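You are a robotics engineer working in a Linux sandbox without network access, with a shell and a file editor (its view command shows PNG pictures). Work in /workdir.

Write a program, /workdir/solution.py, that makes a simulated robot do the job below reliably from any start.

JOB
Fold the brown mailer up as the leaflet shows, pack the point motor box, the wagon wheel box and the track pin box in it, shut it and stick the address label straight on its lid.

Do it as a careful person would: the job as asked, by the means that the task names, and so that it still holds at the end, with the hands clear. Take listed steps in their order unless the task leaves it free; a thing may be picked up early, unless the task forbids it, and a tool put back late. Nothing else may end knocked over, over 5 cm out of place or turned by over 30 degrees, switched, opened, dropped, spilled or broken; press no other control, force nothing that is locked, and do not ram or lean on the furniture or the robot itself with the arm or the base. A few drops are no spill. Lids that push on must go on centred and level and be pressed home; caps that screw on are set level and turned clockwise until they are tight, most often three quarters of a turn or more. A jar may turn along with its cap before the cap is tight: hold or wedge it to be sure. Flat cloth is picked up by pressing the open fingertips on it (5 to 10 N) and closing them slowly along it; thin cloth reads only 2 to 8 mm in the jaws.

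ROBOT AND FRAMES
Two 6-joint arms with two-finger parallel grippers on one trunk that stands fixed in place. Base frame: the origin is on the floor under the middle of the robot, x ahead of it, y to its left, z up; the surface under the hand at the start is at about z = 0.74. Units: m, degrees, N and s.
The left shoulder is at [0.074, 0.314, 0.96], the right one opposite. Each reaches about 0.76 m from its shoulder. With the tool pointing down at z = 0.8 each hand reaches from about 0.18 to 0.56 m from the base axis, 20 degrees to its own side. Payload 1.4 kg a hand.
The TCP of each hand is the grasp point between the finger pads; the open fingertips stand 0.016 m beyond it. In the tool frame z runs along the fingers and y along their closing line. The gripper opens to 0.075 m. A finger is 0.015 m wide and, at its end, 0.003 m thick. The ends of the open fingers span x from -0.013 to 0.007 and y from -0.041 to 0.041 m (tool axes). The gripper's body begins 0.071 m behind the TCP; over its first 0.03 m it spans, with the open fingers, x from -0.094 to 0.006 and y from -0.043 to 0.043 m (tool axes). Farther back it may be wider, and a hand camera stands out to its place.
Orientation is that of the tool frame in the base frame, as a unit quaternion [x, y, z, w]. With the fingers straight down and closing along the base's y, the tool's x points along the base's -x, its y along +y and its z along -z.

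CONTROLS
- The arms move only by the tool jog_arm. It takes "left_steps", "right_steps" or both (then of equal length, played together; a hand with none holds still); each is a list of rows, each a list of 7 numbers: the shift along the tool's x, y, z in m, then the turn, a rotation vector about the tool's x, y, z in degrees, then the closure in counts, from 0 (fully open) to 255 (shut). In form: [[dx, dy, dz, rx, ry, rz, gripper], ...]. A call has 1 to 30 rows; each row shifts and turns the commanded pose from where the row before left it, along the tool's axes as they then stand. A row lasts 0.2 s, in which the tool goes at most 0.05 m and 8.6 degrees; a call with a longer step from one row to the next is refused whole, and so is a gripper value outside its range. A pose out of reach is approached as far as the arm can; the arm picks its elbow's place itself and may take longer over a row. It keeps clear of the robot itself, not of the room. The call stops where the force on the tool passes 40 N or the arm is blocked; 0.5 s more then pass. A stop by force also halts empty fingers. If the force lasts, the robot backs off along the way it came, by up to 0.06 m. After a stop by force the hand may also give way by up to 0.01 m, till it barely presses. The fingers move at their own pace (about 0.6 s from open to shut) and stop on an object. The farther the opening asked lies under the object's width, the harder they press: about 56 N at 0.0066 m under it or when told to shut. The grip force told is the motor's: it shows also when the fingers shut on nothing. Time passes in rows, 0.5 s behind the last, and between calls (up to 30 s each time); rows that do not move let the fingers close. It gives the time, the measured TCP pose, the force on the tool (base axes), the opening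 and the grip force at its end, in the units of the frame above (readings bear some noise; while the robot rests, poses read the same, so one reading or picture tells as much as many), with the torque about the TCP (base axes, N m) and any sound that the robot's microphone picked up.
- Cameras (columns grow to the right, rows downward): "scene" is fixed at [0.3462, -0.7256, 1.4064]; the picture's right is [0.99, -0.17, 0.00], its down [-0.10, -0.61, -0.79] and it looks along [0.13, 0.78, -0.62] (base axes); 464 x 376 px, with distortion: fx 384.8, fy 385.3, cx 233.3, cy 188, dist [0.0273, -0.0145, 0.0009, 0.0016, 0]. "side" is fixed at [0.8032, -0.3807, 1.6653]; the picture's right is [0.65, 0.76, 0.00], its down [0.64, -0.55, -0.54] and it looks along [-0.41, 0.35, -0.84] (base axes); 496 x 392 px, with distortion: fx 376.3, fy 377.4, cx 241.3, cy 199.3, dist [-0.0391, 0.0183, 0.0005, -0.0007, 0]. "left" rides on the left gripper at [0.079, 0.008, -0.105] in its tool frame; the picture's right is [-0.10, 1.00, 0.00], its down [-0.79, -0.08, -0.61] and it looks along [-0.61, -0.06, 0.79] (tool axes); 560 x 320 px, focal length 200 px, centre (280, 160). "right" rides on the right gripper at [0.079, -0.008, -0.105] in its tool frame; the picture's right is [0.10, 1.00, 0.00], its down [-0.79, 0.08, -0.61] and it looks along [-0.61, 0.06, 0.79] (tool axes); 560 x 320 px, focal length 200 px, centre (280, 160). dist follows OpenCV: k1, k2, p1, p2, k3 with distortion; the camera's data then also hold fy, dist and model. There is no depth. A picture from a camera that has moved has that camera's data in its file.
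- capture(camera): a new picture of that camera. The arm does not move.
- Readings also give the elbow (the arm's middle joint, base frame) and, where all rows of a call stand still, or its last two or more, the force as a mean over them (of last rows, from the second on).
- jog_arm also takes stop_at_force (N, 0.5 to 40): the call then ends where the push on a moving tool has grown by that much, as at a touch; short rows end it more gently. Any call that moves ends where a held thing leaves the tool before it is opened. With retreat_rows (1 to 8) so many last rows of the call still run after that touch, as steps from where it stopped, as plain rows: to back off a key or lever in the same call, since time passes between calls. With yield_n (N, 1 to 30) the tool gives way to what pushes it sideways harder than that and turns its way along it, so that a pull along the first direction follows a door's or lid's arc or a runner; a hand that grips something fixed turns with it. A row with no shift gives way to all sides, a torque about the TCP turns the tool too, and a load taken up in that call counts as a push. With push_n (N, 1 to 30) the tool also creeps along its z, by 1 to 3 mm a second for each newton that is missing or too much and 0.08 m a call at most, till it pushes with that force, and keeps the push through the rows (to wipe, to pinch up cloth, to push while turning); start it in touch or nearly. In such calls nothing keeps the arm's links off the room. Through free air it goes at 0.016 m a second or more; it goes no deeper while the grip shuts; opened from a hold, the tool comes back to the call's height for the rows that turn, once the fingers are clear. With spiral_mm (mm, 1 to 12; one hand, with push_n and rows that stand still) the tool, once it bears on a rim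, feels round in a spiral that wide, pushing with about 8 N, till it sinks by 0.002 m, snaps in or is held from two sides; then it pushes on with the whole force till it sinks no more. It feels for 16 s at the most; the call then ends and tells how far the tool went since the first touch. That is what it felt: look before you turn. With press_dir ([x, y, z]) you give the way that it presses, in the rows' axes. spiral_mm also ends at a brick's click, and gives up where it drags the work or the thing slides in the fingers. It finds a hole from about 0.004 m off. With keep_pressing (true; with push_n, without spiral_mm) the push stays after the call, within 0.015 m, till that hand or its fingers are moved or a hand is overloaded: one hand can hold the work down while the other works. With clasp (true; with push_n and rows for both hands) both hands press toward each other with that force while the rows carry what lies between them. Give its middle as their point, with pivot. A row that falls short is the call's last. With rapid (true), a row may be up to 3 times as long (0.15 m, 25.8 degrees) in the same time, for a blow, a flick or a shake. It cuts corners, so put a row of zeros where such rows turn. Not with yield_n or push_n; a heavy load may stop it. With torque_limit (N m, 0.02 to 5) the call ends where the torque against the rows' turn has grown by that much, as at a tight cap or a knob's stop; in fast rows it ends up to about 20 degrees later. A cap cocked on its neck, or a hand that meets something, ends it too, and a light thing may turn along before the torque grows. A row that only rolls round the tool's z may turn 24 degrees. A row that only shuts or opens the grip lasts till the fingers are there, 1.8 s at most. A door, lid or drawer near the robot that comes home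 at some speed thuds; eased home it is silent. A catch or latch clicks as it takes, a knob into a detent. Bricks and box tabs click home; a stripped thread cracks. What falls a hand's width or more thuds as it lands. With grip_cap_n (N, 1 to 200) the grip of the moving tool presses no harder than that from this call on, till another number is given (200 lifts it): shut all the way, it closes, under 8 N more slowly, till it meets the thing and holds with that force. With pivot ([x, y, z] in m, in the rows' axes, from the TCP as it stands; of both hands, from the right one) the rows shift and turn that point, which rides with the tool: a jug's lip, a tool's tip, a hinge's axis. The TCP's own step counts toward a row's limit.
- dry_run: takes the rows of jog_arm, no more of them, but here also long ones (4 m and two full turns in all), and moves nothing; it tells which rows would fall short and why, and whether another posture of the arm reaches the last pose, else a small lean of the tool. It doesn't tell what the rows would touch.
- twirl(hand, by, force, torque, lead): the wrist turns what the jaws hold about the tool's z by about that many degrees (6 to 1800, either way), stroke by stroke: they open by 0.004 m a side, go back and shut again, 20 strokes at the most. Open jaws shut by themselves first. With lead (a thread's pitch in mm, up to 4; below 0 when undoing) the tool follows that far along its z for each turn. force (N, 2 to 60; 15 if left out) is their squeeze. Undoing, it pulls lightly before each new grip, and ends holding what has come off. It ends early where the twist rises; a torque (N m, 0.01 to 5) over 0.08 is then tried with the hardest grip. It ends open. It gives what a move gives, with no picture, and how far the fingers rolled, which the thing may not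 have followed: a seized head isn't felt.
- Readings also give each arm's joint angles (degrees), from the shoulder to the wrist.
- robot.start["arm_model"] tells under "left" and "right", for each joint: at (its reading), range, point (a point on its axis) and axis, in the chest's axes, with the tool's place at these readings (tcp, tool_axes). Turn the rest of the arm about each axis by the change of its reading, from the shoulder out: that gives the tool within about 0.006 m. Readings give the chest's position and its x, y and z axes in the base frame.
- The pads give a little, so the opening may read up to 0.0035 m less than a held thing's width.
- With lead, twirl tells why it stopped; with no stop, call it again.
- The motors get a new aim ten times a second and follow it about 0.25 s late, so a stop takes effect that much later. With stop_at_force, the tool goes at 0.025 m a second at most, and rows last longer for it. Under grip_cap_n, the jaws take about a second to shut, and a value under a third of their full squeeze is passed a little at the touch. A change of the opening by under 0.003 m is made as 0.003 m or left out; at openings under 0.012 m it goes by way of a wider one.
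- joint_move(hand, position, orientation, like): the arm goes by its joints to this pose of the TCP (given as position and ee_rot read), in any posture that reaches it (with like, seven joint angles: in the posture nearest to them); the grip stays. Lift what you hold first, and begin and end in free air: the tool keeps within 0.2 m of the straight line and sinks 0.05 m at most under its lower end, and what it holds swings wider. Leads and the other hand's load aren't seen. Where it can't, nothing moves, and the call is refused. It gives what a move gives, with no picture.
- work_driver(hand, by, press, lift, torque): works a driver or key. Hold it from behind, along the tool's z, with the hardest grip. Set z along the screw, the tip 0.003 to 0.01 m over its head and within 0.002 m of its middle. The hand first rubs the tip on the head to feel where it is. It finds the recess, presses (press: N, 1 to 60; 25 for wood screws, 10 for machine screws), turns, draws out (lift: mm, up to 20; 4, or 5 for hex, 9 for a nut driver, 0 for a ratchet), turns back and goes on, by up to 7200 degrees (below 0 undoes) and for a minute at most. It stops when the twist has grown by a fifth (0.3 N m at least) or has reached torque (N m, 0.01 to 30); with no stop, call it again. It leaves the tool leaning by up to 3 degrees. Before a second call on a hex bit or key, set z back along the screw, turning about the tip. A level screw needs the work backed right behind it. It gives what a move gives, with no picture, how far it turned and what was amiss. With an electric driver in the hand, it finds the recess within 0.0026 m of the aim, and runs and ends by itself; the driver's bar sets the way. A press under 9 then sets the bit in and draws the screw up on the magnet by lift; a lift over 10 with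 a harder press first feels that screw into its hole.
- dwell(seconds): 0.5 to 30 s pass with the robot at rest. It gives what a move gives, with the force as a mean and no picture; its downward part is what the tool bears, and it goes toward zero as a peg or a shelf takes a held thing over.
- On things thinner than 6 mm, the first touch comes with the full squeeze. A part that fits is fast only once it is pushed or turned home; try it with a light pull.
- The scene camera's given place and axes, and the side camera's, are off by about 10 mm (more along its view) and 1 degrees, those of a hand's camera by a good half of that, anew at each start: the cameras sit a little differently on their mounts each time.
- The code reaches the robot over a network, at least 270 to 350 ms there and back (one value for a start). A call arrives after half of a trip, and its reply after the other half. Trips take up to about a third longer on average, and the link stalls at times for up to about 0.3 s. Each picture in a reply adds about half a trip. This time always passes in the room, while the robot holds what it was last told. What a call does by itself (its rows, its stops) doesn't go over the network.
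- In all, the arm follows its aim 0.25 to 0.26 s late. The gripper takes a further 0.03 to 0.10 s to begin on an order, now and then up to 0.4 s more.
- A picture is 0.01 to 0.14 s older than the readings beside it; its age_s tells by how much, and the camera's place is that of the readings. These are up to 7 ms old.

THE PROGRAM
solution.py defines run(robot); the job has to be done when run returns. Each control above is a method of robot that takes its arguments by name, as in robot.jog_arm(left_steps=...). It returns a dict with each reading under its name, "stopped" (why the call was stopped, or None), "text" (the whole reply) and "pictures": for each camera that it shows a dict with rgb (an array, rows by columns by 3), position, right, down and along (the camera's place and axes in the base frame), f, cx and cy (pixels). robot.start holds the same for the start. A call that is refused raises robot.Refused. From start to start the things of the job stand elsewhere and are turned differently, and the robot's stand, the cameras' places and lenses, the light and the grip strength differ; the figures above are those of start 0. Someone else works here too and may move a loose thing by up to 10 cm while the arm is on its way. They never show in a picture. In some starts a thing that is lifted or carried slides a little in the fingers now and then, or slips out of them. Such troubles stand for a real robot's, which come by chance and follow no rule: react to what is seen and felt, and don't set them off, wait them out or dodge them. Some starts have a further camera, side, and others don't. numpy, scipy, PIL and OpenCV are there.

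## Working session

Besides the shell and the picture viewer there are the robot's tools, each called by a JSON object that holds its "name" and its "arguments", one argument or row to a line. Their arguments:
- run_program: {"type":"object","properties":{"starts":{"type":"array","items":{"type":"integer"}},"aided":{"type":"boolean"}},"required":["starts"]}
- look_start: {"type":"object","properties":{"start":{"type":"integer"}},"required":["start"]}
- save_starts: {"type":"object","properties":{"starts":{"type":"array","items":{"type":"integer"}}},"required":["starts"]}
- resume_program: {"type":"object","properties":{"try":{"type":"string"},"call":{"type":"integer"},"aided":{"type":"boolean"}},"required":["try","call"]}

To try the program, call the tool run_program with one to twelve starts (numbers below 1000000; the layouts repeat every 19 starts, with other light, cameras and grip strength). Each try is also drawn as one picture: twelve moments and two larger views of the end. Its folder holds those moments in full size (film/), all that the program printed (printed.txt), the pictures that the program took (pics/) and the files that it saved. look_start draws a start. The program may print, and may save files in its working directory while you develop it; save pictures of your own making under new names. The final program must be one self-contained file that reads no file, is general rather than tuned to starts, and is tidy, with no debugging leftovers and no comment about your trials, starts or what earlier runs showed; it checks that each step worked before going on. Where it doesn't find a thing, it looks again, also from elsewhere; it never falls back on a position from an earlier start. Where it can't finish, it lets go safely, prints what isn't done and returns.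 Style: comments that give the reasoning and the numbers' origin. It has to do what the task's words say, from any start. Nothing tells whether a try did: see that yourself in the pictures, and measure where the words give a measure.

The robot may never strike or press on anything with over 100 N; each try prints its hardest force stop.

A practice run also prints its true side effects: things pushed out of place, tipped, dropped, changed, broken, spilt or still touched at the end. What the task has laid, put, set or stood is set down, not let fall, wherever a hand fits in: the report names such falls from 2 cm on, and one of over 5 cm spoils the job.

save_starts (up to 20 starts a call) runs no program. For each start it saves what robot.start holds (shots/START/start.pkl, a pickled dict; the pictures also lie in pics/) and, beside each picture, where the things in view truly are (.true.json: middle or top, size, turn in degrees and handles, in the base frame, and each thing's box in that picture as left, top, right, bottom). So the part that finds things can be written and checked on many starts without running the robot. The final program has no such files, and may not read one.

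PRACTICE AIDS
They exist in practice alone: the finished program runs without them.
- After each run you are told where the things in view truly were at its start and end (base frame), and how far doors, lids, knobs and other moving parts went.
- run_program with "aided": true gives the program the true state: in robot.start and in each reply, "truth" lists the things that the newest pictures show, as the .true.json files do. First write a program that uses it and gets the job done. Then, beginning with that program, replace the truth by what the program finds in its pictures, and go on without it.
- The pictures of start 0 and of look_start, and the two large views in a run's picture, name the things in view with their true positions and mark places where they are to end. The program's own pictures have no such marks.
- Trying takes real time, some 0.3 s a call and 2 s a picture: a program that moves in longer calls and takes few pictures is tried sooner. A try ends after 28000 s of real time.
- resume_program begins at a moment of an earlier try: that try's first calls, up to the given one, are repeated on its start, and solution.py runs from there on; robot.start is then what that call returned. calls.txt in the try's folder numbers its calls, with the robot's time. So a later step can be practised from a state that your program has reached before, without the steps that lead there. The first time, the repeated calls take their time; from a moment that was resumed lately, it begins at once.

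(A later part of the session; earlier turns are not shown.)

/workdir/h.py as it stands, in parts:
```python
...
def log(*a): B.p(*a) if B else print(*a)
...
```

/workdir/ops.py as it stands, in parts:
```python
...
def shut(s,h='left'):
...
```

```bash
cd /workdir; cat src/b_arm.py
```

```text
# ---------------------------------------------------------------- the arms

JOINTS = [0, 1, 3, 4, 5, 6]         # the third of the seven readings is no joint
TIP = np.array([3.0, 0.0, 16.0])    # middle of the shut fingertips' end, in the tool frame
OPEN = 75.0
STRAIGHT, STRETCH = 14.0, 516.0     # the elbow's reading when upper arm and forearm are in line, and their length then

# A finger as its own camera sees it (x, thickness, z): tip, kink and shoulder on the straight
# edge that faces the camera, then two points of the sloping edge behind.
FINGER = np.array([[7.7, 1.6, 10.6], [7.7, 6.3, -15.5], [7.6, 23.9, -57.5], [-1.7, -1.1, 13.6], [-36.8, 0.4, -26.1]])

# What the readings leave out, six numbers each: joint offsets, sag per N m of weight, shift and
# turn of the arm's foot, shift and turn of the camera's mount. The spreads follow the task's text.
ERROR_SPREAD = np.array([1.5, 1.5, 1.5, 1.5, 1.5, 1.5, 0.01, 0.1, 0.2, 1.0, 1.0, 1.0,
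                         10, 10, 6, 1, 1, 1, 5, 5, 5, 0.5, 0.5, 0.5])


# Degrees that each joint lags its command per N m of load, as the force readings give it.
GIVE = np.array([0.2, 0.14, 0.15, 2.4, 2.7, 3.5])


def hand_parts(opening):
    """The hand as convex pieces in the tool frame: fingers, body, motor, camera stalk, camera."""
    parts = []
    for s in (1, -1):
        end = [(8, 0, 16), (-2, 0, 16), (8, 2, 16), (-2, 2, 16)]
        kink = [(8, 0, -13), (-27, 0, -13), (8, 6.5, -13), (-27, 4, -13)]
        root = [(8, 0, -56), (-66, 0, -56), (8, 24, -56), (-66, 20, -56)]
        foot = [(8, 0, -72), (-92, 0, -72), (8, 25, -72), (-92, 25, -72)]
        for a, b in ((end, kink), (kink, root), (root, foot)):
            parts.append((np.array(a + b, float) + (0, opening / 2, 0)) * (1, s, 1))
    ring = [(-44 + 30 * cosd(a), 30 * sind(a), z) for a in range(0, 360, 45) for z in (-101, -200)]
    return parts + [block((-94, 8), (-45, 45), (-101, -66)), np.array(ring),
                    block((-20, 85), (-6, 6), (-122, -108)), block((70, 102), (-20, 20), (-130, -98))]


@cache
def hand_solids(opening):
    """Fingers and the rest of the hand; openings come in whole mm."""
    parts = hand_parts(opening)
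    return Solid(parts[:6]), Solid(parts[6:], 12)


class Arm:
    """One arm: its kinematics as read, and the errors that turn a reading into the true pose."""

    def __init__(self, name, start):
        self.name, self.side = name, SIDE[name]
        model, chest = start["arm_model"][name], np.array(start["chest position"]) * 1000
        self.axes = unit(np.array(model["axis"])[JOINTS])
        self.points = np.array(model["point"])[JOINTS] * 1000 + chest
        self.at = np.array(model["at"], float)[JOINTS]
        self.limits = np.array(model["range"], float)[JOINTS]
        tool_axes = Rotation.from_matrix(np.array(model["tool_axes"]).T).as_matrix()
        self.tool = pose(np.array(model["tcp"]) * 1000 + chest, tool_axes)
        self.lens = inverse(self.tool) @ View(start["pictures"][name]).told
        self.twists = np.zeros((6, 4, 4))
        self.twists[:, :3, :3] = cross(np.eye(3), self.axes[:, None])
        self.twists[:, :3, 3] = cross(self.points, self.axes)
        self.errors = np.zeros(24)
        self.trim = np.eye(4)       # what the last look or touch added; it holds near that posture only
        self.load = None            # a carried thing's solid and its pose in the tool frame
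        self.take(start)
        self.command, self.aim_q = self.read, self.q
        self.bias = np.eye(4)       # by so much the robot's command differs from the one noted here
        self.grip = self.opening

    def take(self, reply):
        """Note the readings of a reply."""
        n = self.name
        self.q = np.array(reply[n + "_joint angles"], float)[JOINTS]
        self.read = pose(np.array(reply[n + "_position"]) * 1000, self.chain(self.q)[0][:3, :3])
        self.force = np.array(reply.get(n + "_mean force", reply[n + "_ft_force"]), float)
        self.opening = reply[n + "_gripper_width"] * 1000
        self.squeeze = reply[n + "_grasp_force"]

    def recount(self, command, q):
        """Count the next rows from this pose, whatever the robot has been told so far."""
        self.bias = self.bias @ self.command @ inverse(command)
        self.command, self.aim_q = command, q

    def unbias(self):
        """Before a long move through free air, where the reading is near the command: a bias holds only where it was found."""
        sent = self.bias @ self.command
        off = np.linalg.norm(gap(sent, self.read).reshape(2, 3), axis=1)
        B_LOG("      bias", 10 - (off[0] > 9 or off[1] > 3), self.name, gap(sent, self.read).round(), self.force.round())
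        self.command, self.aim_q, self.bias = sent if (off < (9, 3)).all() else self.read, self.q, np.eye(4)

    def chain(self, q):
        """Tool pose, joint axes and points on them at the joint angles q."""
        angles = (q - self.at)[:, None, None]
        T = np.eye(4) + sind(angles) * self.twists + (1 - cosd(angles)) * self.twists @ self.twists
        for k in range(1, 6):
            T[k] = T[k - 1] @ T[k]
        R = T[:, :3, :3]
        return T[5] @ self.tool, (R @ self.axes[..., None])[..., 0], (R @ self.points[..., None])[..., 0] + T[:, :3, 3]

    def weight(self, q):
        """Torque of the links' weight on each joint, with rough masses for an arm of this size."""
        T, axes, at = self.chain(q)
        middles = np.array([at[0], (at[1] + at[2]) / 2, (at[2] + at[3]) / 2, at[4], at[5], carry(T, (-35, 0, -110))])
        newtons = np.triu(np.tile([0, 14.0, 10.0, 4.5, 4.0, 7.0], (6, 1)))
        levers = (newtons @ middles - newtons.sum(1)[:, None] * at) / 1000
        return (cross(levers, -UP) * axes).sum(1)

    def true(self, q, errors=None, weight=None):
        e = self.errors if errors is None else errors
        weight = self.weight(q) if weight is None else weight
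        foot = pose(self.points[0]) @ shift(e[12:18]) @ pose(-self.points[0])
        return self.trim @ foot @ self.chain(q + e[:6] + e[6:12] * weight)[0]

    def mount(self, errors=None):
        e = self.errors if errors is None else errors
        return pose(TIP, turn(e[21:24])) @ pose(e[18:21] - TIP) @ self.lens    # turned about the tips, which it sees

    def now(self):
        """True tool pose; the position reading is finer than the joint readings, so it is kept."""
        T = self.true(self.q)
        T[:3, 3] += self.read[:3, 3] - self.chain(self.q)[0][:3, 3]
        return T

    def solve(self, target, q):
        """Joint readings that bring the tool truly to the target, and what is then still amiss (mm)."""
        q, scale = np.array(q, float), np.r_[1, 1, 1, 3, 3, 3]   # a degree counts like 3 mm
        low, high = self.ranges(target)
        for _ in range(40):
            miss = gap(self.true(q), target) * scale
            if miss @ miss < 0.003:
                break
            T, axes, at = self.chain(q)
            J = np.r_[cross(axes, T[:3, 3] - at).T * np.pi / 180, 3 * axes.T]
            free = np.ones(6, bool)
            for _ in range(2):      # a joint at its end drops out, the others make up for it
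                step = np.linalg.solve((J * free).T @ (J * free) + 0.003 * np.eye(6), (J * free).T @ miss)
                free &= ((q + step > low - 1e-6) | (q > low + 0.01)) & ((q + step < high + 1e-6) | (q < high - 0.01))
            before, q = q, np.clip(q + step * min(1, 25 / max(abs(step).max(), 1e-9)), low, high)
            if abs(q - before).max() < 0.003:
                break
        return q, np.linalg.norm(miss)

    def overreach(self, target):
        """By so many mm the arm is stretched farther toward this pose than its readings say."""
        return self.errors[12:14] @ unit(target[:2, 3] - self.points[0, :2])

    def ranges(self, target):
        """Lowest and highest joint readings. The elbow keeps 3 mm of reach in hand; the wrist needs a command beyond its reading."""
        elbow = STRAIGHT + 2 * np.degrees(np.arccos(1 - max(3 + self.overreach(target), 1.3) / STRETCH))
        return np.maximum(self.limits[:, 0] + 1.5, [-180, -90, elbow, -90, 0, -180]), self.limits[:, 1] - (1.5, 1.5, 1.5, 5, 1.5, 1.5)

    def reach(self, target):
        """Like solve, from a seed that faces the target."""
        way = target[:2, 3] - self.points[0, :2]
        first = -self.side * np.degrees(np.arctan2(way[1], way[0]))
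        return min((self.solve(target, [first, 40, 70, 55, 90, roll]) for roll in (-60, 60)), key=lambda r: r[1])

    def pressing(self, target, force, on=TIP):
        """The command under which the tool stands at the target and presses there with this force (N)."""
        q = self.solve(target, self.aim_q)[0]
        T, axes, at = self.chain(q)
        torque = cross(axes, (carry(T, on) - at) / 1000) @ force
        return target @ inverse(T) @ self.chain(q + GIVE * torque)[0]

    def links(self, q):
        """The links from the shoulder to the wrist as a string of balls: their middles and radii."""
        T, _, at = self.chain(q)
        ends = [*at[1:5], carry(T, (-44, 0, -167))]
        return (np.vstack([np.linspace(a, b, n) for a, b, n in zip(ends, ends[1:], (8, 9, 3, 3))]),
                np.repeat([45, 48, 38, 36], (8, 9, 3, 3)))

    def shape(self, q=None, opening=None):
        """The whole arm as convex pieces in the base frame."""
        q = self.q if q is None else q
        T, _, at = self.chain(q)
        true = self.true(q)
        parts = [carry(true, p) for p in hand_parts(self.opening if opening is None else opening)]
        ball = np.r_[np.eye(3), -np.eye(3), block((-.58, .58), (-.58, .58), (-.58, .58))]
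        wrist = carry(T, (-44, 0, -167))
        for a, b, radius in ((at[0], at[1], 55), (at[1], at[2], 50), (at[2], at[3], 62), (at[3], at[4], 48), (at[4], wrist, 48)):
            parts.append(np.r_[a + radius * ball, b + radius * ball] + true[:3, 3] - T[:3, 3])
        return parts


def tool(point, lean=(0, 0), facing=0.0, on=TIP):
    """Tool pose with its point `on` at `point`.

    The fingers hang down with the camera behind them, are turned by `facing` about the vertical,
    and then leant so that they point toward the level vector `lean` by as many degrees as it is long.
    """
    R = turn((lean[1], -lean[0], 0)) @ turn((0, 0, facing)) @ np.diag([-1.0, 1.0, -1.0])
    return pose(np.asarray(point, float) - R @ np.asarray(on, float), R)


def fork(point, roll=0.0, pitch=0.0, facing=0.0, on=TIP):
    """Like tool, but pitched forward within the jaws' plane, then rolled to the left, then turned."""
    R = turn((0, 0, facing)) @ turn((roll, 0, 0)) @ turn((0, -pitch, 0)) @ np.diag([-1.0, 1.0, -1.0])
    return pose(np.asarray(point, float) - R @ np.asarray(on, float), R)


def astride(point, along, camera):
    """Tool pose with the fingertips at `point`, the fingers `along` and the camera on that side of them."""
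    z = unit(along)
    y = unit(cross(z, np.asarray(camera, float)))
    R = np.array([cross(y, z), y, z]).T
    return pose(np.asarray(point, float) - R @ TIP, R)


def raised(T, height):
    return pose((0, 0, height)) @ T


def withdrawn(T, distance):
    return T @ pose((0, 0, -distance))


def shortfall(note):
    """By how many mm a move has fallen short, from the robot's note on it."""
    return 1000 * max(map(float, re.findall(r"short by ([\d.]+) m", note)), default=1)


class Rig:
    """Moves the hands through true poses and takes pictures."""

    def __init__(self, robot):
        self.robot = robot
        self.arms = {h: Arm(h, robot.start) for h in HANDS}
        self.fixed = {c: np.zeros(6) for c in ("scene", "side") if c in robot.start["pictures"]}
        self.reply, self.greys = robot.start, {}
        self.clicks = 0

    def note(self, reply):
        self.reply = reply
        self.clicks += str(reply.get("heard")).count("click")
        for arm in self.arms.values():
            arm.take(reply)
        return reply

    def look(self, camera):
        view = View(self.robot.capture(camera=camera)["pictures"][camera])
        view.name = camera
        if camera in self.arms:
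            arm = self.arms[camera]
            view.hand, view.q, view.opening = camera, arm.q, arm.opening
            view.rest = inverse(arm.chain(arm.q)[0]) @ view.told @ inverse(arm.lens)    # what the joint readings round off
            view.pose = arm.true(arm.q) @ view.rest @ arm.mount()
        else:
            view.pose = view.told @ shift(self.fixed[camera])
        for arm in self.arms.values():
            for part in arm.shape()[:8 if arm.name == camera else None]:
                cover(view, part)
        cover(view, STAND.pieces[0])
        view.hidden = cv2.dilate(view.hidden, np.ones((7, 7), np.uint8))
        if camera not in self.greys:
            self.greys[camera] = view.table_grey()
        view.balance(self.greys[camera])
        return view

    def play(self, paths, may_stop=False, **options):
        """Run paths of (joint readings, opening), one entry a row; returns why it stopped, if it did and may."""
        count = max(map(len, paths.values()))
        paths = {hand: path + path[-1:] * (count - len(path)) for hand, path in paths.items()}
        holding = any(arm.grip < arm.opening - 1 and arm.opening > 1 for arm in map(self.arms.get, paths))
        rows = {}
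        for hand, path in paths.items():
            arm = self.arms[hand]
            poses = [arm.command] + [arm.chain(q)[0] for q, _ in path[:30]]
            steps = [inverse(a) @ b for a, b in zip(poses, poses[1:])]
            rows[hand + "_steps"] = [[*map(float, step[:3, 3] / 1000), *map(float, turn_of(step)),
                                      int(round(255 * (1 - np.clip(opening / OPEN, 0, 1))))] for step, (_, opening) in zip(steps, path)]
        reply = self.note(self.robot.jog_arm(**rows, **options))
        short = None if reply["stopped"] else next((f"{k}: {reply[k]}" for k in reply if "out of reach" in k), None)
        stopped = reply["stopped"] or short
        row = re.search(r"row (\d+)", stopped or "")    # the call ends with a row that is stopped or falls short
        done = min(int(row[1]) if row else 30, count)
        for hand, path in paths.items():
            arm = self.arms[hand]
            before = path[done - 2][0] if done > 1 else arm.aim_q
            arm.aim_q, arm.grip = path[done - 1]
            if short and short.startswith(hand):
                step = np.linalg.norm(gap(arm.chain(before)[0], arm.chain(arm.aim_q)[0])[:3])
                arm.aim_q = arm.aim_q + (before - arm.aim_q) * min(shortfall(short) / max(step, 0.1), 1)
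            arm.command = arm.chain(arm.aim_q)[0]
            if reply["stopped"]:
                arm.command, arm.aim_q, arm.bias = arm.read, arm.q, np.eye(4)
        if short and ("at its end" in short or shortfall(short) < 9):
            stopped = None      # the plans stay within the joints' ranges, so this is a matter of some mm
        if stopped and "left the tool" in stopped and not holding:
            done, stopped = done - 1, None      # a false alarm: card that has brushed both pads counts as held
        if stopped and not may_stop:
            raise Trouble(f"the move was stopped: {stopped}")
        if stopped or done == count:
            return stopped
        rest = {hand: self.thin(self.arms[hand], path[done:done + 1]) + path[done + 1:] for hand, path in paths.items()}
        return self.play(rest, may_stop, **options)

    def plan(self, hand, keys, speed=120.0, spin=36.0, on=TIP, slack=6.0):
        """Rows that lead the point `on` in straight lines through the keys: poses or (pose, opening)."""
        arm = self.arms[hand]
        q, opening, at = arm.aim_q, arm.grip, arm.true(arm.aim_q) @ pose(on)
        path = []
        for key in keys:
            target, wanted = key if isinstance(key, tuple) else (key, opening)
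            target = target @ pose(on)
            d = gap(at, target)
            count = int(np.ceil(max(np.linalg.norm(d[:3]) / min(speed, 200), np.linalg.norm(d[3:]) / spin, 0.01) * 5 - 0.01))
            for i in range(1, count + 1):
                q, miss = arm.solve(between(at, target, i / count) @ pose(-on), q)
                path.append((q, opening + (wanted - opening) * i / count))
            if miss > slack:
                raise Trouble(f"the {hand} hand cannot reach {np.round(target[:3, 3])}, by {miss:.0f} mm")
            at, opening = target, wanted
        return self.thin(arm, path)

    @staticmethod
    def thin(arm, path):
        """Split rows that exceed the allowed 50 mm or 8.6 degrees, or swing a joint faster than it follows."""
        out, at, q0 = [], arm.command, arm.aim_q
        for q, opening in path:
            for count in range(max(int(np.ceil((abs(q - q0) / (12, 12, 12, 9, 9, 12)).max())), 1), 200):
                steps = [q0 + (q - q0) * i / count for i in range(1, count + 1)]
                poses = [at] + [arm.chain(step)[0] for step in steps]
                gaps = np.array([gap(a, b) for a, b in zip(poses, poses[1:])]).reshape(-1, 2, 3)
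                if (np.linalg.norm(gaps, axis=2) < (48, 8.3)).all():
                    break
            out += [(step, opening) for step in steps]
            at, q0 = poses[-1], q
        return out

    def go(self, hand, *keys, speed=120.0, on=TIP, slack=6.0, **options):
        return self.play({hand: self.plan(hand, keys, speed, on=on, slack=slack)}, **options)

    def both(self, keys, speed, slack=6.0):
        """Move both hands through their keys so that they begin and end together."""
        paths = {hand: self.plan(hand, mine, speed, slack=slack) for hand, mine in keys.items()}
        count = max(map(len, paths.values()))
        return self.play({hand: [path[i * len(path) // count] for i in range(count)] for hand, path in paths.items()})

    def wait(self, seconds):
        self.note(self.robot.dwell(seconds=seconds))

    def bear(self, hand, force):
        """Lower or raise the command until the hand bears down with this force; it takes about 3 N a mm."""
        arm = self.arms[hand]
        for attempt in range(8):
            miss = force - arm.force[2]
            B_LOG("      bear", 10 * (attempt < 3), force, arm.force, arm.now()[2, 3])
            if abs(miss) < (1 + 0.12 * force) * max(1, attempt / 3):
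                return
            self.go(hand, raised(arm.true(arm.aim_q), -np.clip(miss / 3, -4, 4)), speed=25, slack=15)
        raise Trouble(f"the {hand} hand feels nothing to bear on")

    def touch(self, hand, target, on=TIP, force=6.0):
        """Set the point `on` down where the target has it touch, and take the height felt for the true one."""
        arm = self.arms[hand]
        self.go(hand, arm.pressing(target, -force * UP, on), speed=25, on=on, slack=15, may_stop=True)
        self.bear(hand, force)
        error = carry(target, on)[2] - carry(arm.now(), on)[2]
        arm.trim = raised(arm.trim, error)
        q = arm.solve(arm.pressing(arm.now(), -arm.force[2] * UP, on), arm.q)[0]
        arm.recount(arm.chain(q)[0], q)
        return error

    def skim(self, hand, target):
        """Go to a pose close over the table, whose height the fingertips feel first."""
        tips = block((-2, 8), np.outer((-0.5, 0.5), self.arms[hand].grip + np.array([0, 4])).ravel(), [16])
        lowest = min(tips, key=lambda tip: carry(target, tip)[2])
        height = carry(target, lowest)[2] - TABLE
        if height < 7:
            self.go(hand, raised(target, 4 - height), speed=50)
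            self.touch(hand, raised(target, -height), lowest, 4)
        self.go(hand, raised(target, max(0.8 - height, 0)), speed=50)
        self.settle(hand)

    def settle(self, hand, within=0.8, tries=3):
        """In free air, take out what the joints' friction has left between command and reading."""
        arm = self.arms[hand]
        wanted, q = arm.chain(arm.aim_q)[0], arm.aim_q
        for _ in range(tries):
            miss = gap(arm.read @ pose(TIP), wanted @ pose(TIP))
            if np.linalg.norm(miss[:3]) < within and np.linalg.norm(miss[3:]) < 1:
                break
            if np.linalg.norm(arm.force) > 5:      # it is in touch after all, and would only press harder
                break
            arm.recount(arm.read, arm.q)
            self.play({hand: self.thin(arm, [(q, arm.grip)])})

    def grasp(self, hand, opening, **options):
        return self.play({hand: [(self.arms[hand].aim_q, opening)]}, **options)

    def pinch(self, hand, least, most, **options):
        """Shut the jaws and check by their opening that they hold what they should."""
        self.grasp(hand, 0, **options)
        if not least <= self.arms[hand].opening <= most:
            raise Trouble(f"the {hand} hand has shut to {self.arms[hand].opening:.0f} mm, not on what it should hold")


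def cover(view, part):
    """Mark the pixels that a convex piece covers; what lies behind the lens is cut off first."""
    depth = view.depth(part) - 5
    ahead, behind = part[depth > 0], part[depth <= 0]
    if len(ahead):
        t = (depth[depth > 0][:, None] / (depth[depth > 0][:, None] - depth[depth <= 0][None]))[..., None]
        cut = (ahead[:, None] + t * (behind[None] - ahead[:, None])).reshape(-1, 3)
        uv = np.clip(view.pixels(np.r_[ahead, cut]), -2e4, 2e4)
        cv2.fillConvexPoly(view.hidden, cv2.convexHull(np.round(uv).astype(np.int32)), 1)
```

```bash
cd /workdir; cat > t80.py <<'EOF'
import re,glob,sys
for run in sys.argv[1:]:
  for f in sorted(glob.glob(f'runs/{run}_start*/log.txt')):
    t=open(f).read()
    if 'CHECK tuck' not in t: continue
    s=t[t.index('CHECK tuck'):]
    if 'CHECK shut' in s: s=s[:s.index('CHECK shut')+70]
    s=re.sub(r'  +',' ',s)
    head=re.search(r'CHECK tuck (\d+).*?\[(.*?)\] *(\S+)',s)
    first=s.split('!!')[0]
    looks=re.findall(r'look \dv \S+ (?:moved\[(.*?)\])?.*?lid=(\d+)/(-?\d+) tuck=(-?\d+)/(-?\d+)',first)
    n=int(f.split('start')[1].split('/')[0])
    print(run,n,'L%d'%(n%19),head[1],head[2],head[3],'|',' '.join(f'{l[2]}/{l[4]}({l[0].split()[-1] if l[0] else 0})' for l in looks[:8]),'| trouble',s.count('!!'),'shut' if 'CHECK shut' in s else 'FAIL', (re.search(r'CHECK shut.*\] *(\S+)',s) or [0,''])[1])
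EOF
python3 t80.py 094 095 097 098 108; cat tr.py | head -30; ./lg 108_96 tuck last 3 >/dev/null; python3 tr.py 108_96 885 912
```

```text
094 44 L6 910 481. -16. -2 | 54/83(0) 54/103(-1.3) 61/112(0) 68/112(0) | trouble 0 shut -3
094 47 L9 1018 466. -14. -4 | 56/82(0) 55/102(-1.6) 51/111(-3.7) 42/121(0) 62/129(-0.1) | trouble 0 FAIL 
094 49 L11 744 484. -11. -1 | 56/77(0) 57/86(-2.2) 51/102(-1.8) 48/117(0) 38/125(0) 66/127(0) | trouble 0 shut -3
094 50 L12 764 470. -10. -2 | 56/82(0) 54/97(-2.2) 51/122(-1.2) 58/127(0) 59/129(0) 61/132(0) | trouble 0 shut -5
094 51 L13 834 474. -14. -3 | 55/81(0) 55/97(-0.4) 47/117(0) 63/125(0) | trouble 0 shut -3
094 52 L14 721 483. -16. -2 | 54/82(0.4) 54/102(-0.7) 45/115(0) 61/125(0) | trouble 0 shut -4
094 56 L18 791 484. -13. -3 | 55/82(0) 56/95(-1.5) 47/105(-2.5) 46/116(0) 44/124(0) 63/125(0) | trouble 1 shut -8
095 57 L0 716 465. -7. -1 | 55/82(0) 54/103(-1.4) 45/117(-1.) 62/124(0) | trouble 0 shut -4
095 58 L1 810 458. -9. -5 | 55/82(0.2) 53/105(-1.1) 42/120(0) 60/128(0) | trouble 0 shut -7
095 59 L2 809 470. -13. -2 | 55/72(0.9) | trouble 2 shut -22
095 60 L3 812 476. -11. 0 | 54/83(0) 53/101(-1.5) 67/107(0) | trouble 0 shut -2
095 61 L4 766 479. -13. -2 | 53/84(0) 52/110(-0.6) 60/116(0) | trouble 0 shut -4
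095 64 L7 753 477. -18. -4 | 53/84(-0.5) 53/112(0) 43/122(0) 41/130(0) 54/135(0.3) | trouble 1 shut -8
095 67 L10 751 473. -16. -1 | 55/81(0) 54/103(-0.5) 64/112(0) | trouble 0 shut -3
095 72 L15 733 476. -11. -2 | 54/84(0) 54/102(-1.1) 51/127(0) 55/135(0) 58/138(0) 56/143(0.8) | trouble 5 FAIL 
095 73 L16 819 472. -11. -3 | 56/80(0) 55/89(-1.) 52/115(-1.1) 39/125(0) 62/134(0) | trouble 0 shut -4
095 74 L17 840 472. -6. 0 | 55/72(0.5) 56/83(-0.7) 54/102(-1.4) 42/119(0) 62/123(0) | trouble 0 shut -7
098 77 L1 876 460. -10. -5 | 53/85(0) 52/115(0) 45/122(0) 58/127(0) 59/129(0.4) 62/130(0) | trouble 0 shut -4
098 84 L8 815 479. -16. -2 | 55/82(0) 53/103(0) 44/119(0) 60/126(0) | trouble 0 shut -3
098 85 L9 931 445. 1. -9 | 52/86(0) 51/114(-1.3) 42/124(0) 56/129(0) 58/130(0.4) 62/131(0) | trouble 0 shut -10
098 87 L11 745 487. -12. -2 | 55/82(0) 55/98(-0.9) 49/119(-1.7) 58/128(0.) 58/131(0) 60/133(1.) | trouble 0 shut -4
098 88 L12 719 475. -16. -1 | 54/84(-0.2) 54/112(0) 45/122(0) 58/129(0) 60/130(0) | trouble 0 shut -1
098 89 L13 782 477. -12. -2 | 57/80(0) 56/95(-1.4) 46/109(-3.) 45/120(0) 65/128(0) | trouble 0 shut -8
098 90 L14 715 476. -8. -1 | 54/83(0) 52/106(-1.) 44/120(0) 60/126(0) 60/127(0.) | trouble 0 shut -3
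098 91 L15 752 478. -13. -3 | 56/82(0) 55/100(-2.1) 45/123(-1.2) 61/123(0) | trouble 0 shut -7
098 92 L16 814 475. -12. -3 | 56/84(0) 54/104(-2.) 45/122(0) 59/128(0) 60/128(0) 61/130(0.4) | trouble 0 shut -4
098 94 L18 733 479. -9. 0 | 54/84(-1.) 53/108(-0.7) 45/122(-1.1) 58/129(0) | trouble 0 shut -3
108 100 L5 860 481. -12. 0 | 54/82(0) 52/115(-0.3) 58/121(0) 60/123(0) 65/123(0) | trouble 0 shut 0
108 101 L6 898 483. -9. -1 | 57/81(0) 54/88(-2.4) 49/99(-2.) 47/108(0) 46/99(-5.9) 52/107(-0.8) | trouble 1 shut -17
108 102 L7 899 476. -14. 0 | 62/71(-8.5) 57/62(-1.3) 54/40(0) 74/39(-3.4) 82/39(2.8) 84/31(0) | trouble 2 shut -19
108 105 L10 967 478. -10. -1 | 54/81(-0.8) 53/104(0) 45/117(-1.6) 58/125(0) 60/125(0) | trouble 0 shut -5
108 112 L17 782 478. -5. 0 | 58/76(-3.) 56/85(-1.6) 48/114(-1.2) 44/125(0) 59/124(0) 60/130(-0.) 61/132(0) | trouble 0 shut -4
108 113 L18 753 475. -13. 0 | 53/83(-0.7) 54/104(0) 44/121(-0.9) 59/127(0) 60/132(-0.) 60/132(0.4) | trouble 0 shut -2
108 123 L9 879 479. -16. -4 | 54/83(0) 52/114(0) 58/125(0) | trouble 0 shut -7
108 95 L0 713 477. -19. -2 | 56/80(0) 55/95(-1.8) 48/117(-1.) 63/125(0) | trouble 0 shut -4
108 96 L1 885 474. -12. -3 | 69/56(-9.9) 76/70(-2.1) 71/72(0.2) 68/81(0) 65/95(-0.7) 79/83(0) 73/51(0) 85/51(-2.4) | trouble 0 FAIL 
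108 97 L2 690 479. -18. -2 | 64/61(-8.) 67/80(-2.1) 47/81(-1.) 50/76(0) | trouble 1 shut -23
108 98 L3 753 477. -12. -2 | 55/83(0) 54/107(-1.1) 44/119(-1.4) 59/124(0) 60/126(-0.4) 62/128(0) | trouble 0 shut -4
108 99 L4 754 479. -17. -3 | 55/84(0) 54/100(-1.8) 50/121(0) 60/124(0) | trouble 0 shut -6
"""tr RUN_START a b [w]: trace of calls (tip in the mailer's frame, or base with w)"""
import sys
from h import *
d='runs/'+sys.argv[1].replace('_','_start'); a,b=int(sys.argv[2]),int(sys.argv[3]); f=open(d+'/trace.pkl','rb'); rs=[]
try:
    while 1: rs.append(pickle.load(f))
except EOFError: pass
I=lambda v:'['+' '.join('%d'%round(x) for x in v)+']'
for r,nx in zip(rs,rs[1:]+rs[-1:]):
    n,who,hs,A,F,heard,st=r
    if a<=n<=b:
        F=np.eye(4) if F is None or len(sys.argv)>4 else F; s=f'{n} {who}'
        for h in HANDS:
            x=A[h]; y=nx[3][h]
            if h in hs: s+=f" {h[0]}{I(carry(inverse(F)@x['now'],TIP))} F{I(x['force'])} w{x['w']:.0f} g{x['g']:.0f} lead{I(gap(x['read']@pose(TIP),y['bias']@y['before']@pose(TIP)))}"
            elif np.linalg.norm(x['force'])>4: s+=f" ({h[0]} F{I(x['force'])})"
        print(s,heard or '',(st or '')[:50])
886 travel:133 approach:168 r[71 -51 84] F[2 0 -1] w0 g43 lead[3 5 5 1 -1 0]  
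891 approach:175 tuck_in:175 r[74 -51 89] F[3 0 0] w0 g43 lead[0 4 0 0 0 0]  
892 settle:386 approach:176 r[77 -45 92] F[-1 0 0] w0 g43 lead[-4 3 -3 0 0 0]  
893 settle:386 approach:176 r[79 -43 96] F[-2 0 1] w0 g42 lead[-9 0 -9 -1 2 0]  
894 settle:386 approach:176 r[65 -48 80] F[-3 0 0] w0 g43 lead[0 1 -1 0 0 0]  
895 tuck_in:176 close:236 r[60 -21 60] F[-2 -1 -1] w0 g43 lead[2 1 -2 0 0 0]  
896 travel:133 approach:168 l[-34 17 187] F[-2 2 0] w58 g0 lead[3 -2 1 0 0 0]  
898 approach:175 tuck_in:179 l[-33 18 184] F[2 -1 0] w58 g0 lead[2 -3 4 -1 0 0]  
899 settle:386 approach:176 l[-29 15 192] F[-1 2 -1] w58 g0 lead[1 -2 0 0 1 0]  
900 settle:386 approach:176 l[-30 14 189] F[-1 0 0] w58 g0 lead[1 -1 0 0 1 0]  
901 settle:386 approach:176 l[-32 16 186] F[2 0 0] w58 g0 lead[3 -1 2 0 0 0]  
902 tuck_in:183 close:236 r[54 -20 66] F[-1 -1 3] w0 g42 lead[-5 0 -6 -1 2 0]  
903 tuck_in:185 close:236 l[-35 17 111] F[0 0 2] w68 g1 lead[8 -3 6 0 -1 0]  
908 tuck_in:172 tuck_in:188 l[-24 14 100] F[-3 2 2] w55 g1 lead[17 -9 17 -2 -4 0]  
```

```bash
cd /workdir; cat pv.py; cat h.py | head -120; cat mk
```

```text
"""pv RUN_DIR:n1c,n2c+... [cols] [zoom]: first picture of that camera at or after each call"""
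import sys
from h import *
View.__setstate__=lambda v,d:v.__dict__.update(d)
ims=[]
for spec in sys.argv[1].split('+'):
    d,ns=spec.split(':'); vs=[r[2] for r in records('runs/'+d.replace('_','_start')) if r[0]=='view']
    for n in ns.split(','):
        cam={'s':'scene','d':'side','l':'left','r':'right'}[n[-1]]; v=next((v for v in vs if v.n>=int(n[:-1]) and v.name==cam),None) or next((v for v in vs if v.n>=int(n[:-1])),vs[-1])
        if v.rgb.ndim<3: v.rgb=cv2.imdecode(v.rgb,1)
        im=bright(v,float(sys.argv[3]) if len(sys.argv)>3 else 1); im=im[::-1,::-1].copy() if v.hand else im; cv2.putText(im,f'{d} {v.n}',(5,15),0,.5,(0,0,255),1); ims.append(im)
sheet(ims,int(sys.argv[2]) if len(sys.argv)>2 else 3)
"""dev harness for the real program"""
import glob, pickle, time, os, sys, traceback, types, copyreg, json
lib=types.ModuleType('lib'); sys.modules['lib']=lib
_src=os.path.join(os.getcwd(),'src') if os.path.isdir('src') else '/workdir/src'
for _f in sorted(glob.glob(_src+'/*.py')): exec(compile(open(_f).read(),_f,'exec'),lib.__dict__)
from lib import *
np.set_printoptions(precision=1,suppress=True,linewidth=200)
TN={'front wall':'front','back wall':'back','lid':'lid','tuck flap':'tuck','tuck':'tuck','lid tuck':'tuck'}
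for _h in HANDS: TN.update({f'{_h} front ear':f'{_h} front ear',f'{_h} back ear':f'{_h} back ear',f'{_h} outer wall':f'{_h} outer',f'{_h} wall top':f'{_h} top',f'{_h} inner wall':f'{_h} inner',f'{_h} lid wing':f'{_h} wing'})
short=lambda n:''.join(w[0] for w in n.split()[:-1]).upper()+n.split()[-1]
def tight(r,lim=12): return ' '.join(f'{k}={v:.0f}' for k,v in sorted(r.items(),key=lambda x:x[1]) if v<lim).replace('fingers ','f:')
def _vstate(v):
    d={k:x for k,x in v.__dict__.items() if k not in('smooth','even','red','blue','light','dbg')}
    d['rgb']=cv2.imencode('.png',v.rgb)[1]; d['hidden']=cv2.imencode('.png',v.hidden)[1]; return d
def _vset(v,d):
    v.__dict__.update(d); v.rgb=cv2.imdecode(v.rgb,1); v.hidden=cv2.imdecode(v.hidden,0); v.smooth=cv2.GaussianBlur(v.rgb.astype(np.float32),(0,0),0.7); v.balance(v.grey)
View.__getstate__=_vstate; View.__setstate__=_vset
def _tset(t,d):
    b,*r=other_things(); t.__dict__.update({x.name:x for x in b+r}[d['name']].__dict__); t.__dict__.update(d)
Thing.__getstate__=lambda t:{k:x for k,x in t.__dict__.items() if k not in('looks','likeness','template','rough','solid','region','yaws')}; Thing.__setstate__=_tset
Rig.__getstate__=lambda r:{k:x for k,x in r.__dict__.items() if k not in('robot',)}|{'reply':{k:x for k,x in r.reply.items() if k not in('pictures','truth')}}
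class Rec:
    def __init__(s,robot,n=0):
        s.r=robot; s.start=robot.start; s.Refused=robot.Refused; s.f=open('log.txt','w'); s.n=n; s.T={}; s.vf=open('views.pkl','wb'); s.t0=time.time(); s.eat(robot.start)
    def eat(s,r):
        for t in r.get('truth',[]): s.T[t['name'].replace('brown mailer ','')]=dict(t,n=s.n)
    def __getattr__(s,n):
        if n.startswith('__'): raise AttributeError(n)
        def f(**k):
            r=getattr(s.r,n)(**k); s.n+=1
            if n=='capture': s.eat(r)
            if r.get('stopped'): s.p('   STOP',s.n,r['stopped'][:110])
            for key in r:
                if 'sound' in key or 'hear' in key or 'reach' in key: s.p('   NOTE',s.n,key[:30],str(r[key])[:80]); open('notes.txt','a').write(r['text']+'\n')
            return r
        return f
    def p(s,*a): print(*[round(float(x),1) if isinstance(x,(float,np.floating)) else x for x in a],file=s.f,flush=True)
    def true_angles(s,since=-1): return {TN[n]:t['now'] for n,t in s.T.items() if 'now' in t and t['n']>since and n in TN}
    def true_frame(s,n='brown mailer',a=90):
        m=s.T.get(n); return m and level(m['centre'][0]*1000,m['centre'][1]*1000,m['yaw']+a,TABLE if n=='brown mailer' else m['centre'][2]*1000)
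B=None
def log(*a): B.p(*a) if B else print(*a)
lib.log=log; lib.B_LOG=lambda *a: (B or 'grip' in a[0]) and a[1]<(10 if B else 6) and log(*a)
_look=Rig.look
def look(rig,c):
    v=_look(rig,c); v.grey=rig.greys[c]
    if B: v.n=B.n; pickle.dump(('view',B.n,v,B.T),B.vf); B.vf.flush()
    return v
Rig.look=look
_see=Job.see
def see(job,first=None,ranges=None,*a,**k):
    creases=ranges or {}
    if not B: return _see(job,first,creases,*a,**k)
    n=B.n; pickle.dump(('see',n,job.mailer,(first,creases,a,k)),B.vf); who=sys._getframe(1).f_code.co_name; F0=job.frame
    try: f=_see(job,first,creases,*a,**k)
    except Trouble: log(f'[{B.n}] {who} LOST',{short(c):round(x) for c,x in B.true_angles(n).items() if abs(x-job.angles[c])>5}); raise
    A=B.true_angles(n); F=B.true_frame(); d=gap(F0,job.frame)[[0,1,5]]
    out=' '.join(f"{short(c)}={job.angles[c]:.0f}"+(f"/{A[c]:.0f}" if c in A else '') for c in CREASES if c in creases or c in A and abs(A[c]-job.angles[c])>5)
    if who in('approach','drive') and not creases and not out and abs(d).max()<(5 if who=='approach' else 12) and f.share>.65 and B.T['brown mailer']['tilt']<2: return f
    log(f'[{B.n}] {who} {B.n-n}v {f.share:.2f}/{f.met}','moved%s'%d if abs(d).max()>2.5 else '','e%s'%gap(F,job.frame)[[0,1,5]].round() if F is not None else '',('TILT%s'%B.T['brown mailer']['tilt'] if F is not None and B.T['brown mailer']['tilt']>1 else ''),out)
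    return f
Job.see=see
def check(job,tag):
    pickle.dump((B.n,job,B.T),open(f'ck_{tag}.pkl','wb')); log('CHECK',tag,B.n,f'{time.time()-B.t0:.0f}s cpu{time.process_time():.0f}',job.frame[:2,3].round(),round(yaw_of(job.frame)))
lib.B_MARK=lambda job,tag:check(job,tag) if B else MARKS.append(f"{tag}({job.frame[0,3]:.0f},{job.frame[1,3]:.0f},{yaw_of(job.frame):.0f})")
MARKS=[]
def runner(robot,body,ck=None):
    global B,JOB
    B=Rec(robot)
    if ck: B.n,job,B.T=pickle.load(open(ck,'rb')); job.rig.robot=B; job.__dict__.update({'tipped':False,**job.__dict__}); job.rig.__dict__.setdefault('clicks',0); [a.__dict__.setdefault('bias',np.eye(4)) for a in job.arms.values()]; job.expect({})
    else: job=Job(B)
    JOB=job
    try:
        for tag in body(job) or (): check(job,tag)
    except Exception: log(traceback.format_exc()[-700:])
    finally: job.__dict__.pop('see',0); pickle.dump((B.n,job,B.T),open('ck_last.pkl','wb'))
def records(d):
    f=open(d+'/views.pkl','rb')
    while True:
        try: yield pickle.load(f)
        except EOFError: return
def bright(v,k=1): return cv2.resize((255*(v.rgb/255.)**0.75).astype(np.uint8),None,fx=k,fy=k,interpolation=cv2.INTER_CUBIC)
def sheet(ims,cols=2,path='/workdir/v/a.png'):
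    H,W=max(i.shape[0] for i in ims),max(i.shape[1] for i in ims); ims=[np.pad(i,((0,H-i.shape[0]),(0,W-i.shape[1]),(0,0))) for i in ims]
    while len(ims)%cols: ims.append(0*ims[0])
    cv2.imwrite(path,np.vstack([np.hstack(ims[i:i+cols]) for i in range(0,len(ims),cols)])[...,::-1])
def dbg(v,k=1):
    im=bright(v,k)
    if hasattr(v,'dbg'):
      for t,o,ok,uv,n in zip(*v.dbg): cv2.circle(im,tuple(int(c) for c in (uv+n*o*ok+.5)*k),1 if k>1 else 0,[(0,255,255),(0,255,0),(255,0,255)][t] if ok and abs(o)<1 else (255,0,0),-1)
    return im[::-1,::-1] if v.hand else im
def tframe(T,n='brown mailer',a=90):
    m=T[n]; return level(m['centre'][0]*1000,m['centre'][1]*1000,m['yaw']+a,TABLE if n=='brown mailer' else m['centre'][2]*1000)
lib.print=lambda *a: log('  !!',*a)
SPY=set()
_play=Rig.play
def play(rig,paths,*a,**k):
    f=sys._getframe(1); g=f; who=[]
    while g and len(who)<2:
        if not g.f_code.co_filename.endswith('/h.py') and g.f_code.co_name not in('go','play'): who.append(g.f_code.co_qualname.split('.<')[0].split('.')[-1]+':%d'%g.f_lineno)
        g=g.f_back
    if B: B.who=(' '.join(who),list(paths),rig)
    r=_play(rig,paths,*a,**k)
    for h in paths:
        d=gap(rig.arms[h].command,rig.arms[h].read)
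        if B and f.f_code.co_name=='travel' and np.linalg.norm(d[:3])>11: log('   LAG',B.n,h,d.round(),rig.arms[h].force.round(),rig.arms[h].q.round())
    while f.f_code.co_filename.endswith(('b_arm.py','h.py')):
        if f.f_code.co_name in('settle','bear'): return r
        f=f.f_back
    if B and f.f_code.co_qualname.split('.<')[0] in SPY:
        h=next(iter(paths)); arm=rig.arms[h]; n=B.n; rig.look(h); A=B.true_angles(n); ch={c:x for c,x in A.items() if abs(x-LAST.get(c,0))>1.5}; LAST.update(ch)
        log(f'     {n} L{f.f_lineno} {h[0]}',carry(inverse(JOB.frame)@arm.now(),TIP).round(),arm.force.round(),f'w{arm.opening:.0f} g{arm.squeeze:.0f}',' '.join(f'{short(c)}={x:.0f}' for c,x in ch.items()),slid())
    return r
LAST={}; Rig.play=play
_note=Rig.note
def note(rig,reply):
    r=_note(rig,reply)
    if B and hasattr(B,'who'):
        a={h:dict(now=x.now(),read=x.read,q=x.q,force=x.force,w=x.opening,g=x.squeeze,before=x.command,bias=x.bias,trim=x.trim) for h,x in rig.arms.items()}
        with open('trace.pkl','ab') as f: pickle.dump((B.n,B.who[0],B.who[1],a,JOB.mailer and JOB.frame,reply.get('heard'),reply['stopped']),f)
#!/usr/bin/env python3
"""mk 'body' | mk RUN_START:tag 'body' [RUN_START:tag 'body' ...]   ('>stage' in a body runs all stages from there on)"""
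import sys,re
ST=['survey','fold_ends','fold_sides','pack','close','stick_label']
a=sys.argv[1:]; a=['',a[0]] if len(a)==1 else a
s="import os; os.environ['OPENBLAS_NUM_THREADS']='1'\nimport sys; sys.path.insert(0,'/workdir')\nimport h as H\nfrom h import *\ncv2.setNumThreads(1)\n"; cases=[]
for i,(ck,body) in enumerate(zip(a[::2],a[1::2])):
    body=re.sub(r'>(\w+)(?:\.\.(\w+))?$',lambda m:'\n'.join(f'{x}(job)' for x in ST[ST.index(m[1]):ST.index(m[2] or ST[-1])+1]),body)
    s+=f"def body{i}(job):\n"+''.join('    '+l+'\n' for l in body.split('\n')); p=None
    if ck:
        d,t=ck.split(':'); p=f"/workdir/runs/{d.replace('_','_start')}/ck_{t}.pkl"
        print(d,[l[:22] for l in open(p.rsplit('/',1)[0]+'/log.txt') if l.startswith('CHECK '+t+' ')])
    cases.append(f"({p!r},body{i})")
open('/workdir/solution.py','w').write(s+f"def run(robot): pick(robot,[{','.join(cases)}])\n")
```

```bash
cd /workdir; python3 pv.py 108_96:897l,904l,904s,904d+108_99:768l,768s 3 1.2; python3 tr.py 108_99 755 770; python3 tr.py 108_102 900 915;  python3 tr.py 108_97 691 706
```

```text
755 travel:133 approach:168 r[74 -44 88] F[-3 -1 1] w0 g44 lead[1 -2 0 0 0 0]  
757 approach:175 tuck_in:175 r[73 -45 87] F[2 0 0] w0 g44 lead[2 -2 2 0 0 0]  
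758 settle:386 approach:176 r[75 -46 90] F[-2 0 -1] w0 g44 lead[1 -2 1 0 0 0]  
759 tuck_in:176 close:236 r[71 -19 68] F[-2 0 0] w0 g44 lead[2 -1 2 0 0 0]  
760 travel:133 approach:168 l[-36 12 181] F[-2 2 -1] w58 g0 lead[-3 3 -3 0 0 0]  
762 approach:175 tuck_in:179 l[-38 12 181] F[0 2 0] w58 g0 lead[-1 4 -2 0 0 0]  
763 settle:386 approach:176 l[-40 17 176] F[2 -1 0] w58 g0 lead[0 2 1 0 0 0]  
764 settle:386 approach:176 l[-39 15 180] F[-1 1 0] w58 g0 lead[-1 3 -1 0 0 0]  
765 settle:386 approach:176 l[-40 16 179] F[1 -1 0] w58 g0 lead[0 3 -1 0 0 0]  
766 tuck_in:183 close:236 r[60 -19 65] F[2 1 1] w0 g44 lead[0 -1 5 0 1 0]  
767 tuck_in:185 close:236 l[-36 18 113] F[0 -1 2] w68 g1 lead[8 0 4 0 -2 0]  
900 travel:133 approach:168 r[70 -47 84] F[2 -1 0] w0 g44 lead[4 0 4 1 -1 0]  
904 approach:175 tuck_in:175 r[73 -46 87] F[2 0 -1] w0 g45 lead[0 -1 2 0 0 0]  
905 settle:386 approach:176 r[72 -47 87] F[0 0 -1] w0 g44 lead[0 -1 3 0 0 0]  
906 settle:386 approach:176 r[75 -46 93] F[-2 0 0] w0 g44 lead[-2 -2 -2 0 1 0]  
907 settle:386 approach:176 r[70 -47 88] F[2 -2 0] w0 g44 lead[0 -1 0 0 0 0]  
908 tuck_in:176 close:236 r[67 -19 66] F[-1 0 1] w0 g44 lead[1 -1 0 0 0 0]  
909 travel:133 approach:168 l[-38 14 186] F[-3 2 1] w58 g0 lead[2 1 -3 0 0 0]  
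911 approach:175 tuck_in:179 l[-35 15 187] F[-1 1 0] w58 g0 lead[0 1 -3 0 0 0]  
912 settle:386 approach:176 l[-35 16 183] F[-2 1 -1] w58 g0 lead[0 0 -3 0 0 0]  
913 tuck_in:183 close:236 r[61 -18 69] F[-2 -1 2] w0 g44 lead[-5 -2 -3 -1 1 0]  
914 tuck_in:185 close:236 l[-33 17 112] F[-1 0 2] w69 g0 lead[6 -1 2 0 -2 0]  
691 travel:133 approach:168 r[71 -57 87] F[3 0 0] w0 g42 lead[5 10 2 0 -1 1]  
693 approach:175 tuck_in:175 r[73 -56 87] F[0 0 0] w0 g41 lead[2 9 2 0 0 1]  
694 settle:386 approach:176 r[69 -47 86] F[2 0 0] w0 g42 lead[7 9 5 0 -2 1]  
695 settle:386 approach:176 r[81 -44 99] F[1 0 1] w0 g41 lead[0 8 -4 -1 1 1]  
696 settle:386 approach:176 r[73 -46 87] F[2 0 0] w0 g41 lead[1 7 -2 -1 1 1]  
697 tuck_in:176 close:236 r[69 -21 64] F[0 -1 0] w0 g41 lead[2 9 -1 0 0 1]  
698 travel:133 approach:168 l[-35 18 182] F[-3 1 -1] w58 g0 lead[0 -3 2 0 -1 0]  
700 approach:175 tuck_in:179 l[-34 18 182] F[-3 2 -1] w58 g0 lead[-2 -2 2 0 0 0]  
701 settle:386 approach:176 l[-35 16 182] F[0 0 -1] w58 g0 lead[-1 -3 3 -1 0 0]  
702 settle:386 approach:176 l[-36 15 184] F[1 -1 0] w58 g0 lead[0 -3 3 -1 0 0]  
703 settle:386 approach:176 l[-36 16 184] F[1 -1 0] w58 g0 lead[0 -3 3 0 0 0]  
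704 tuck_in:183 close:236 r[62 -18 69] F[-2 -2 1] w0 g41 lead[-4 6 -5 -1 2 1]  
705 tuck_in:185 close:236 l[-33 15 116] F[0 0 1] w68 g0 lead[6 -3 4 0 -2 0]  
```

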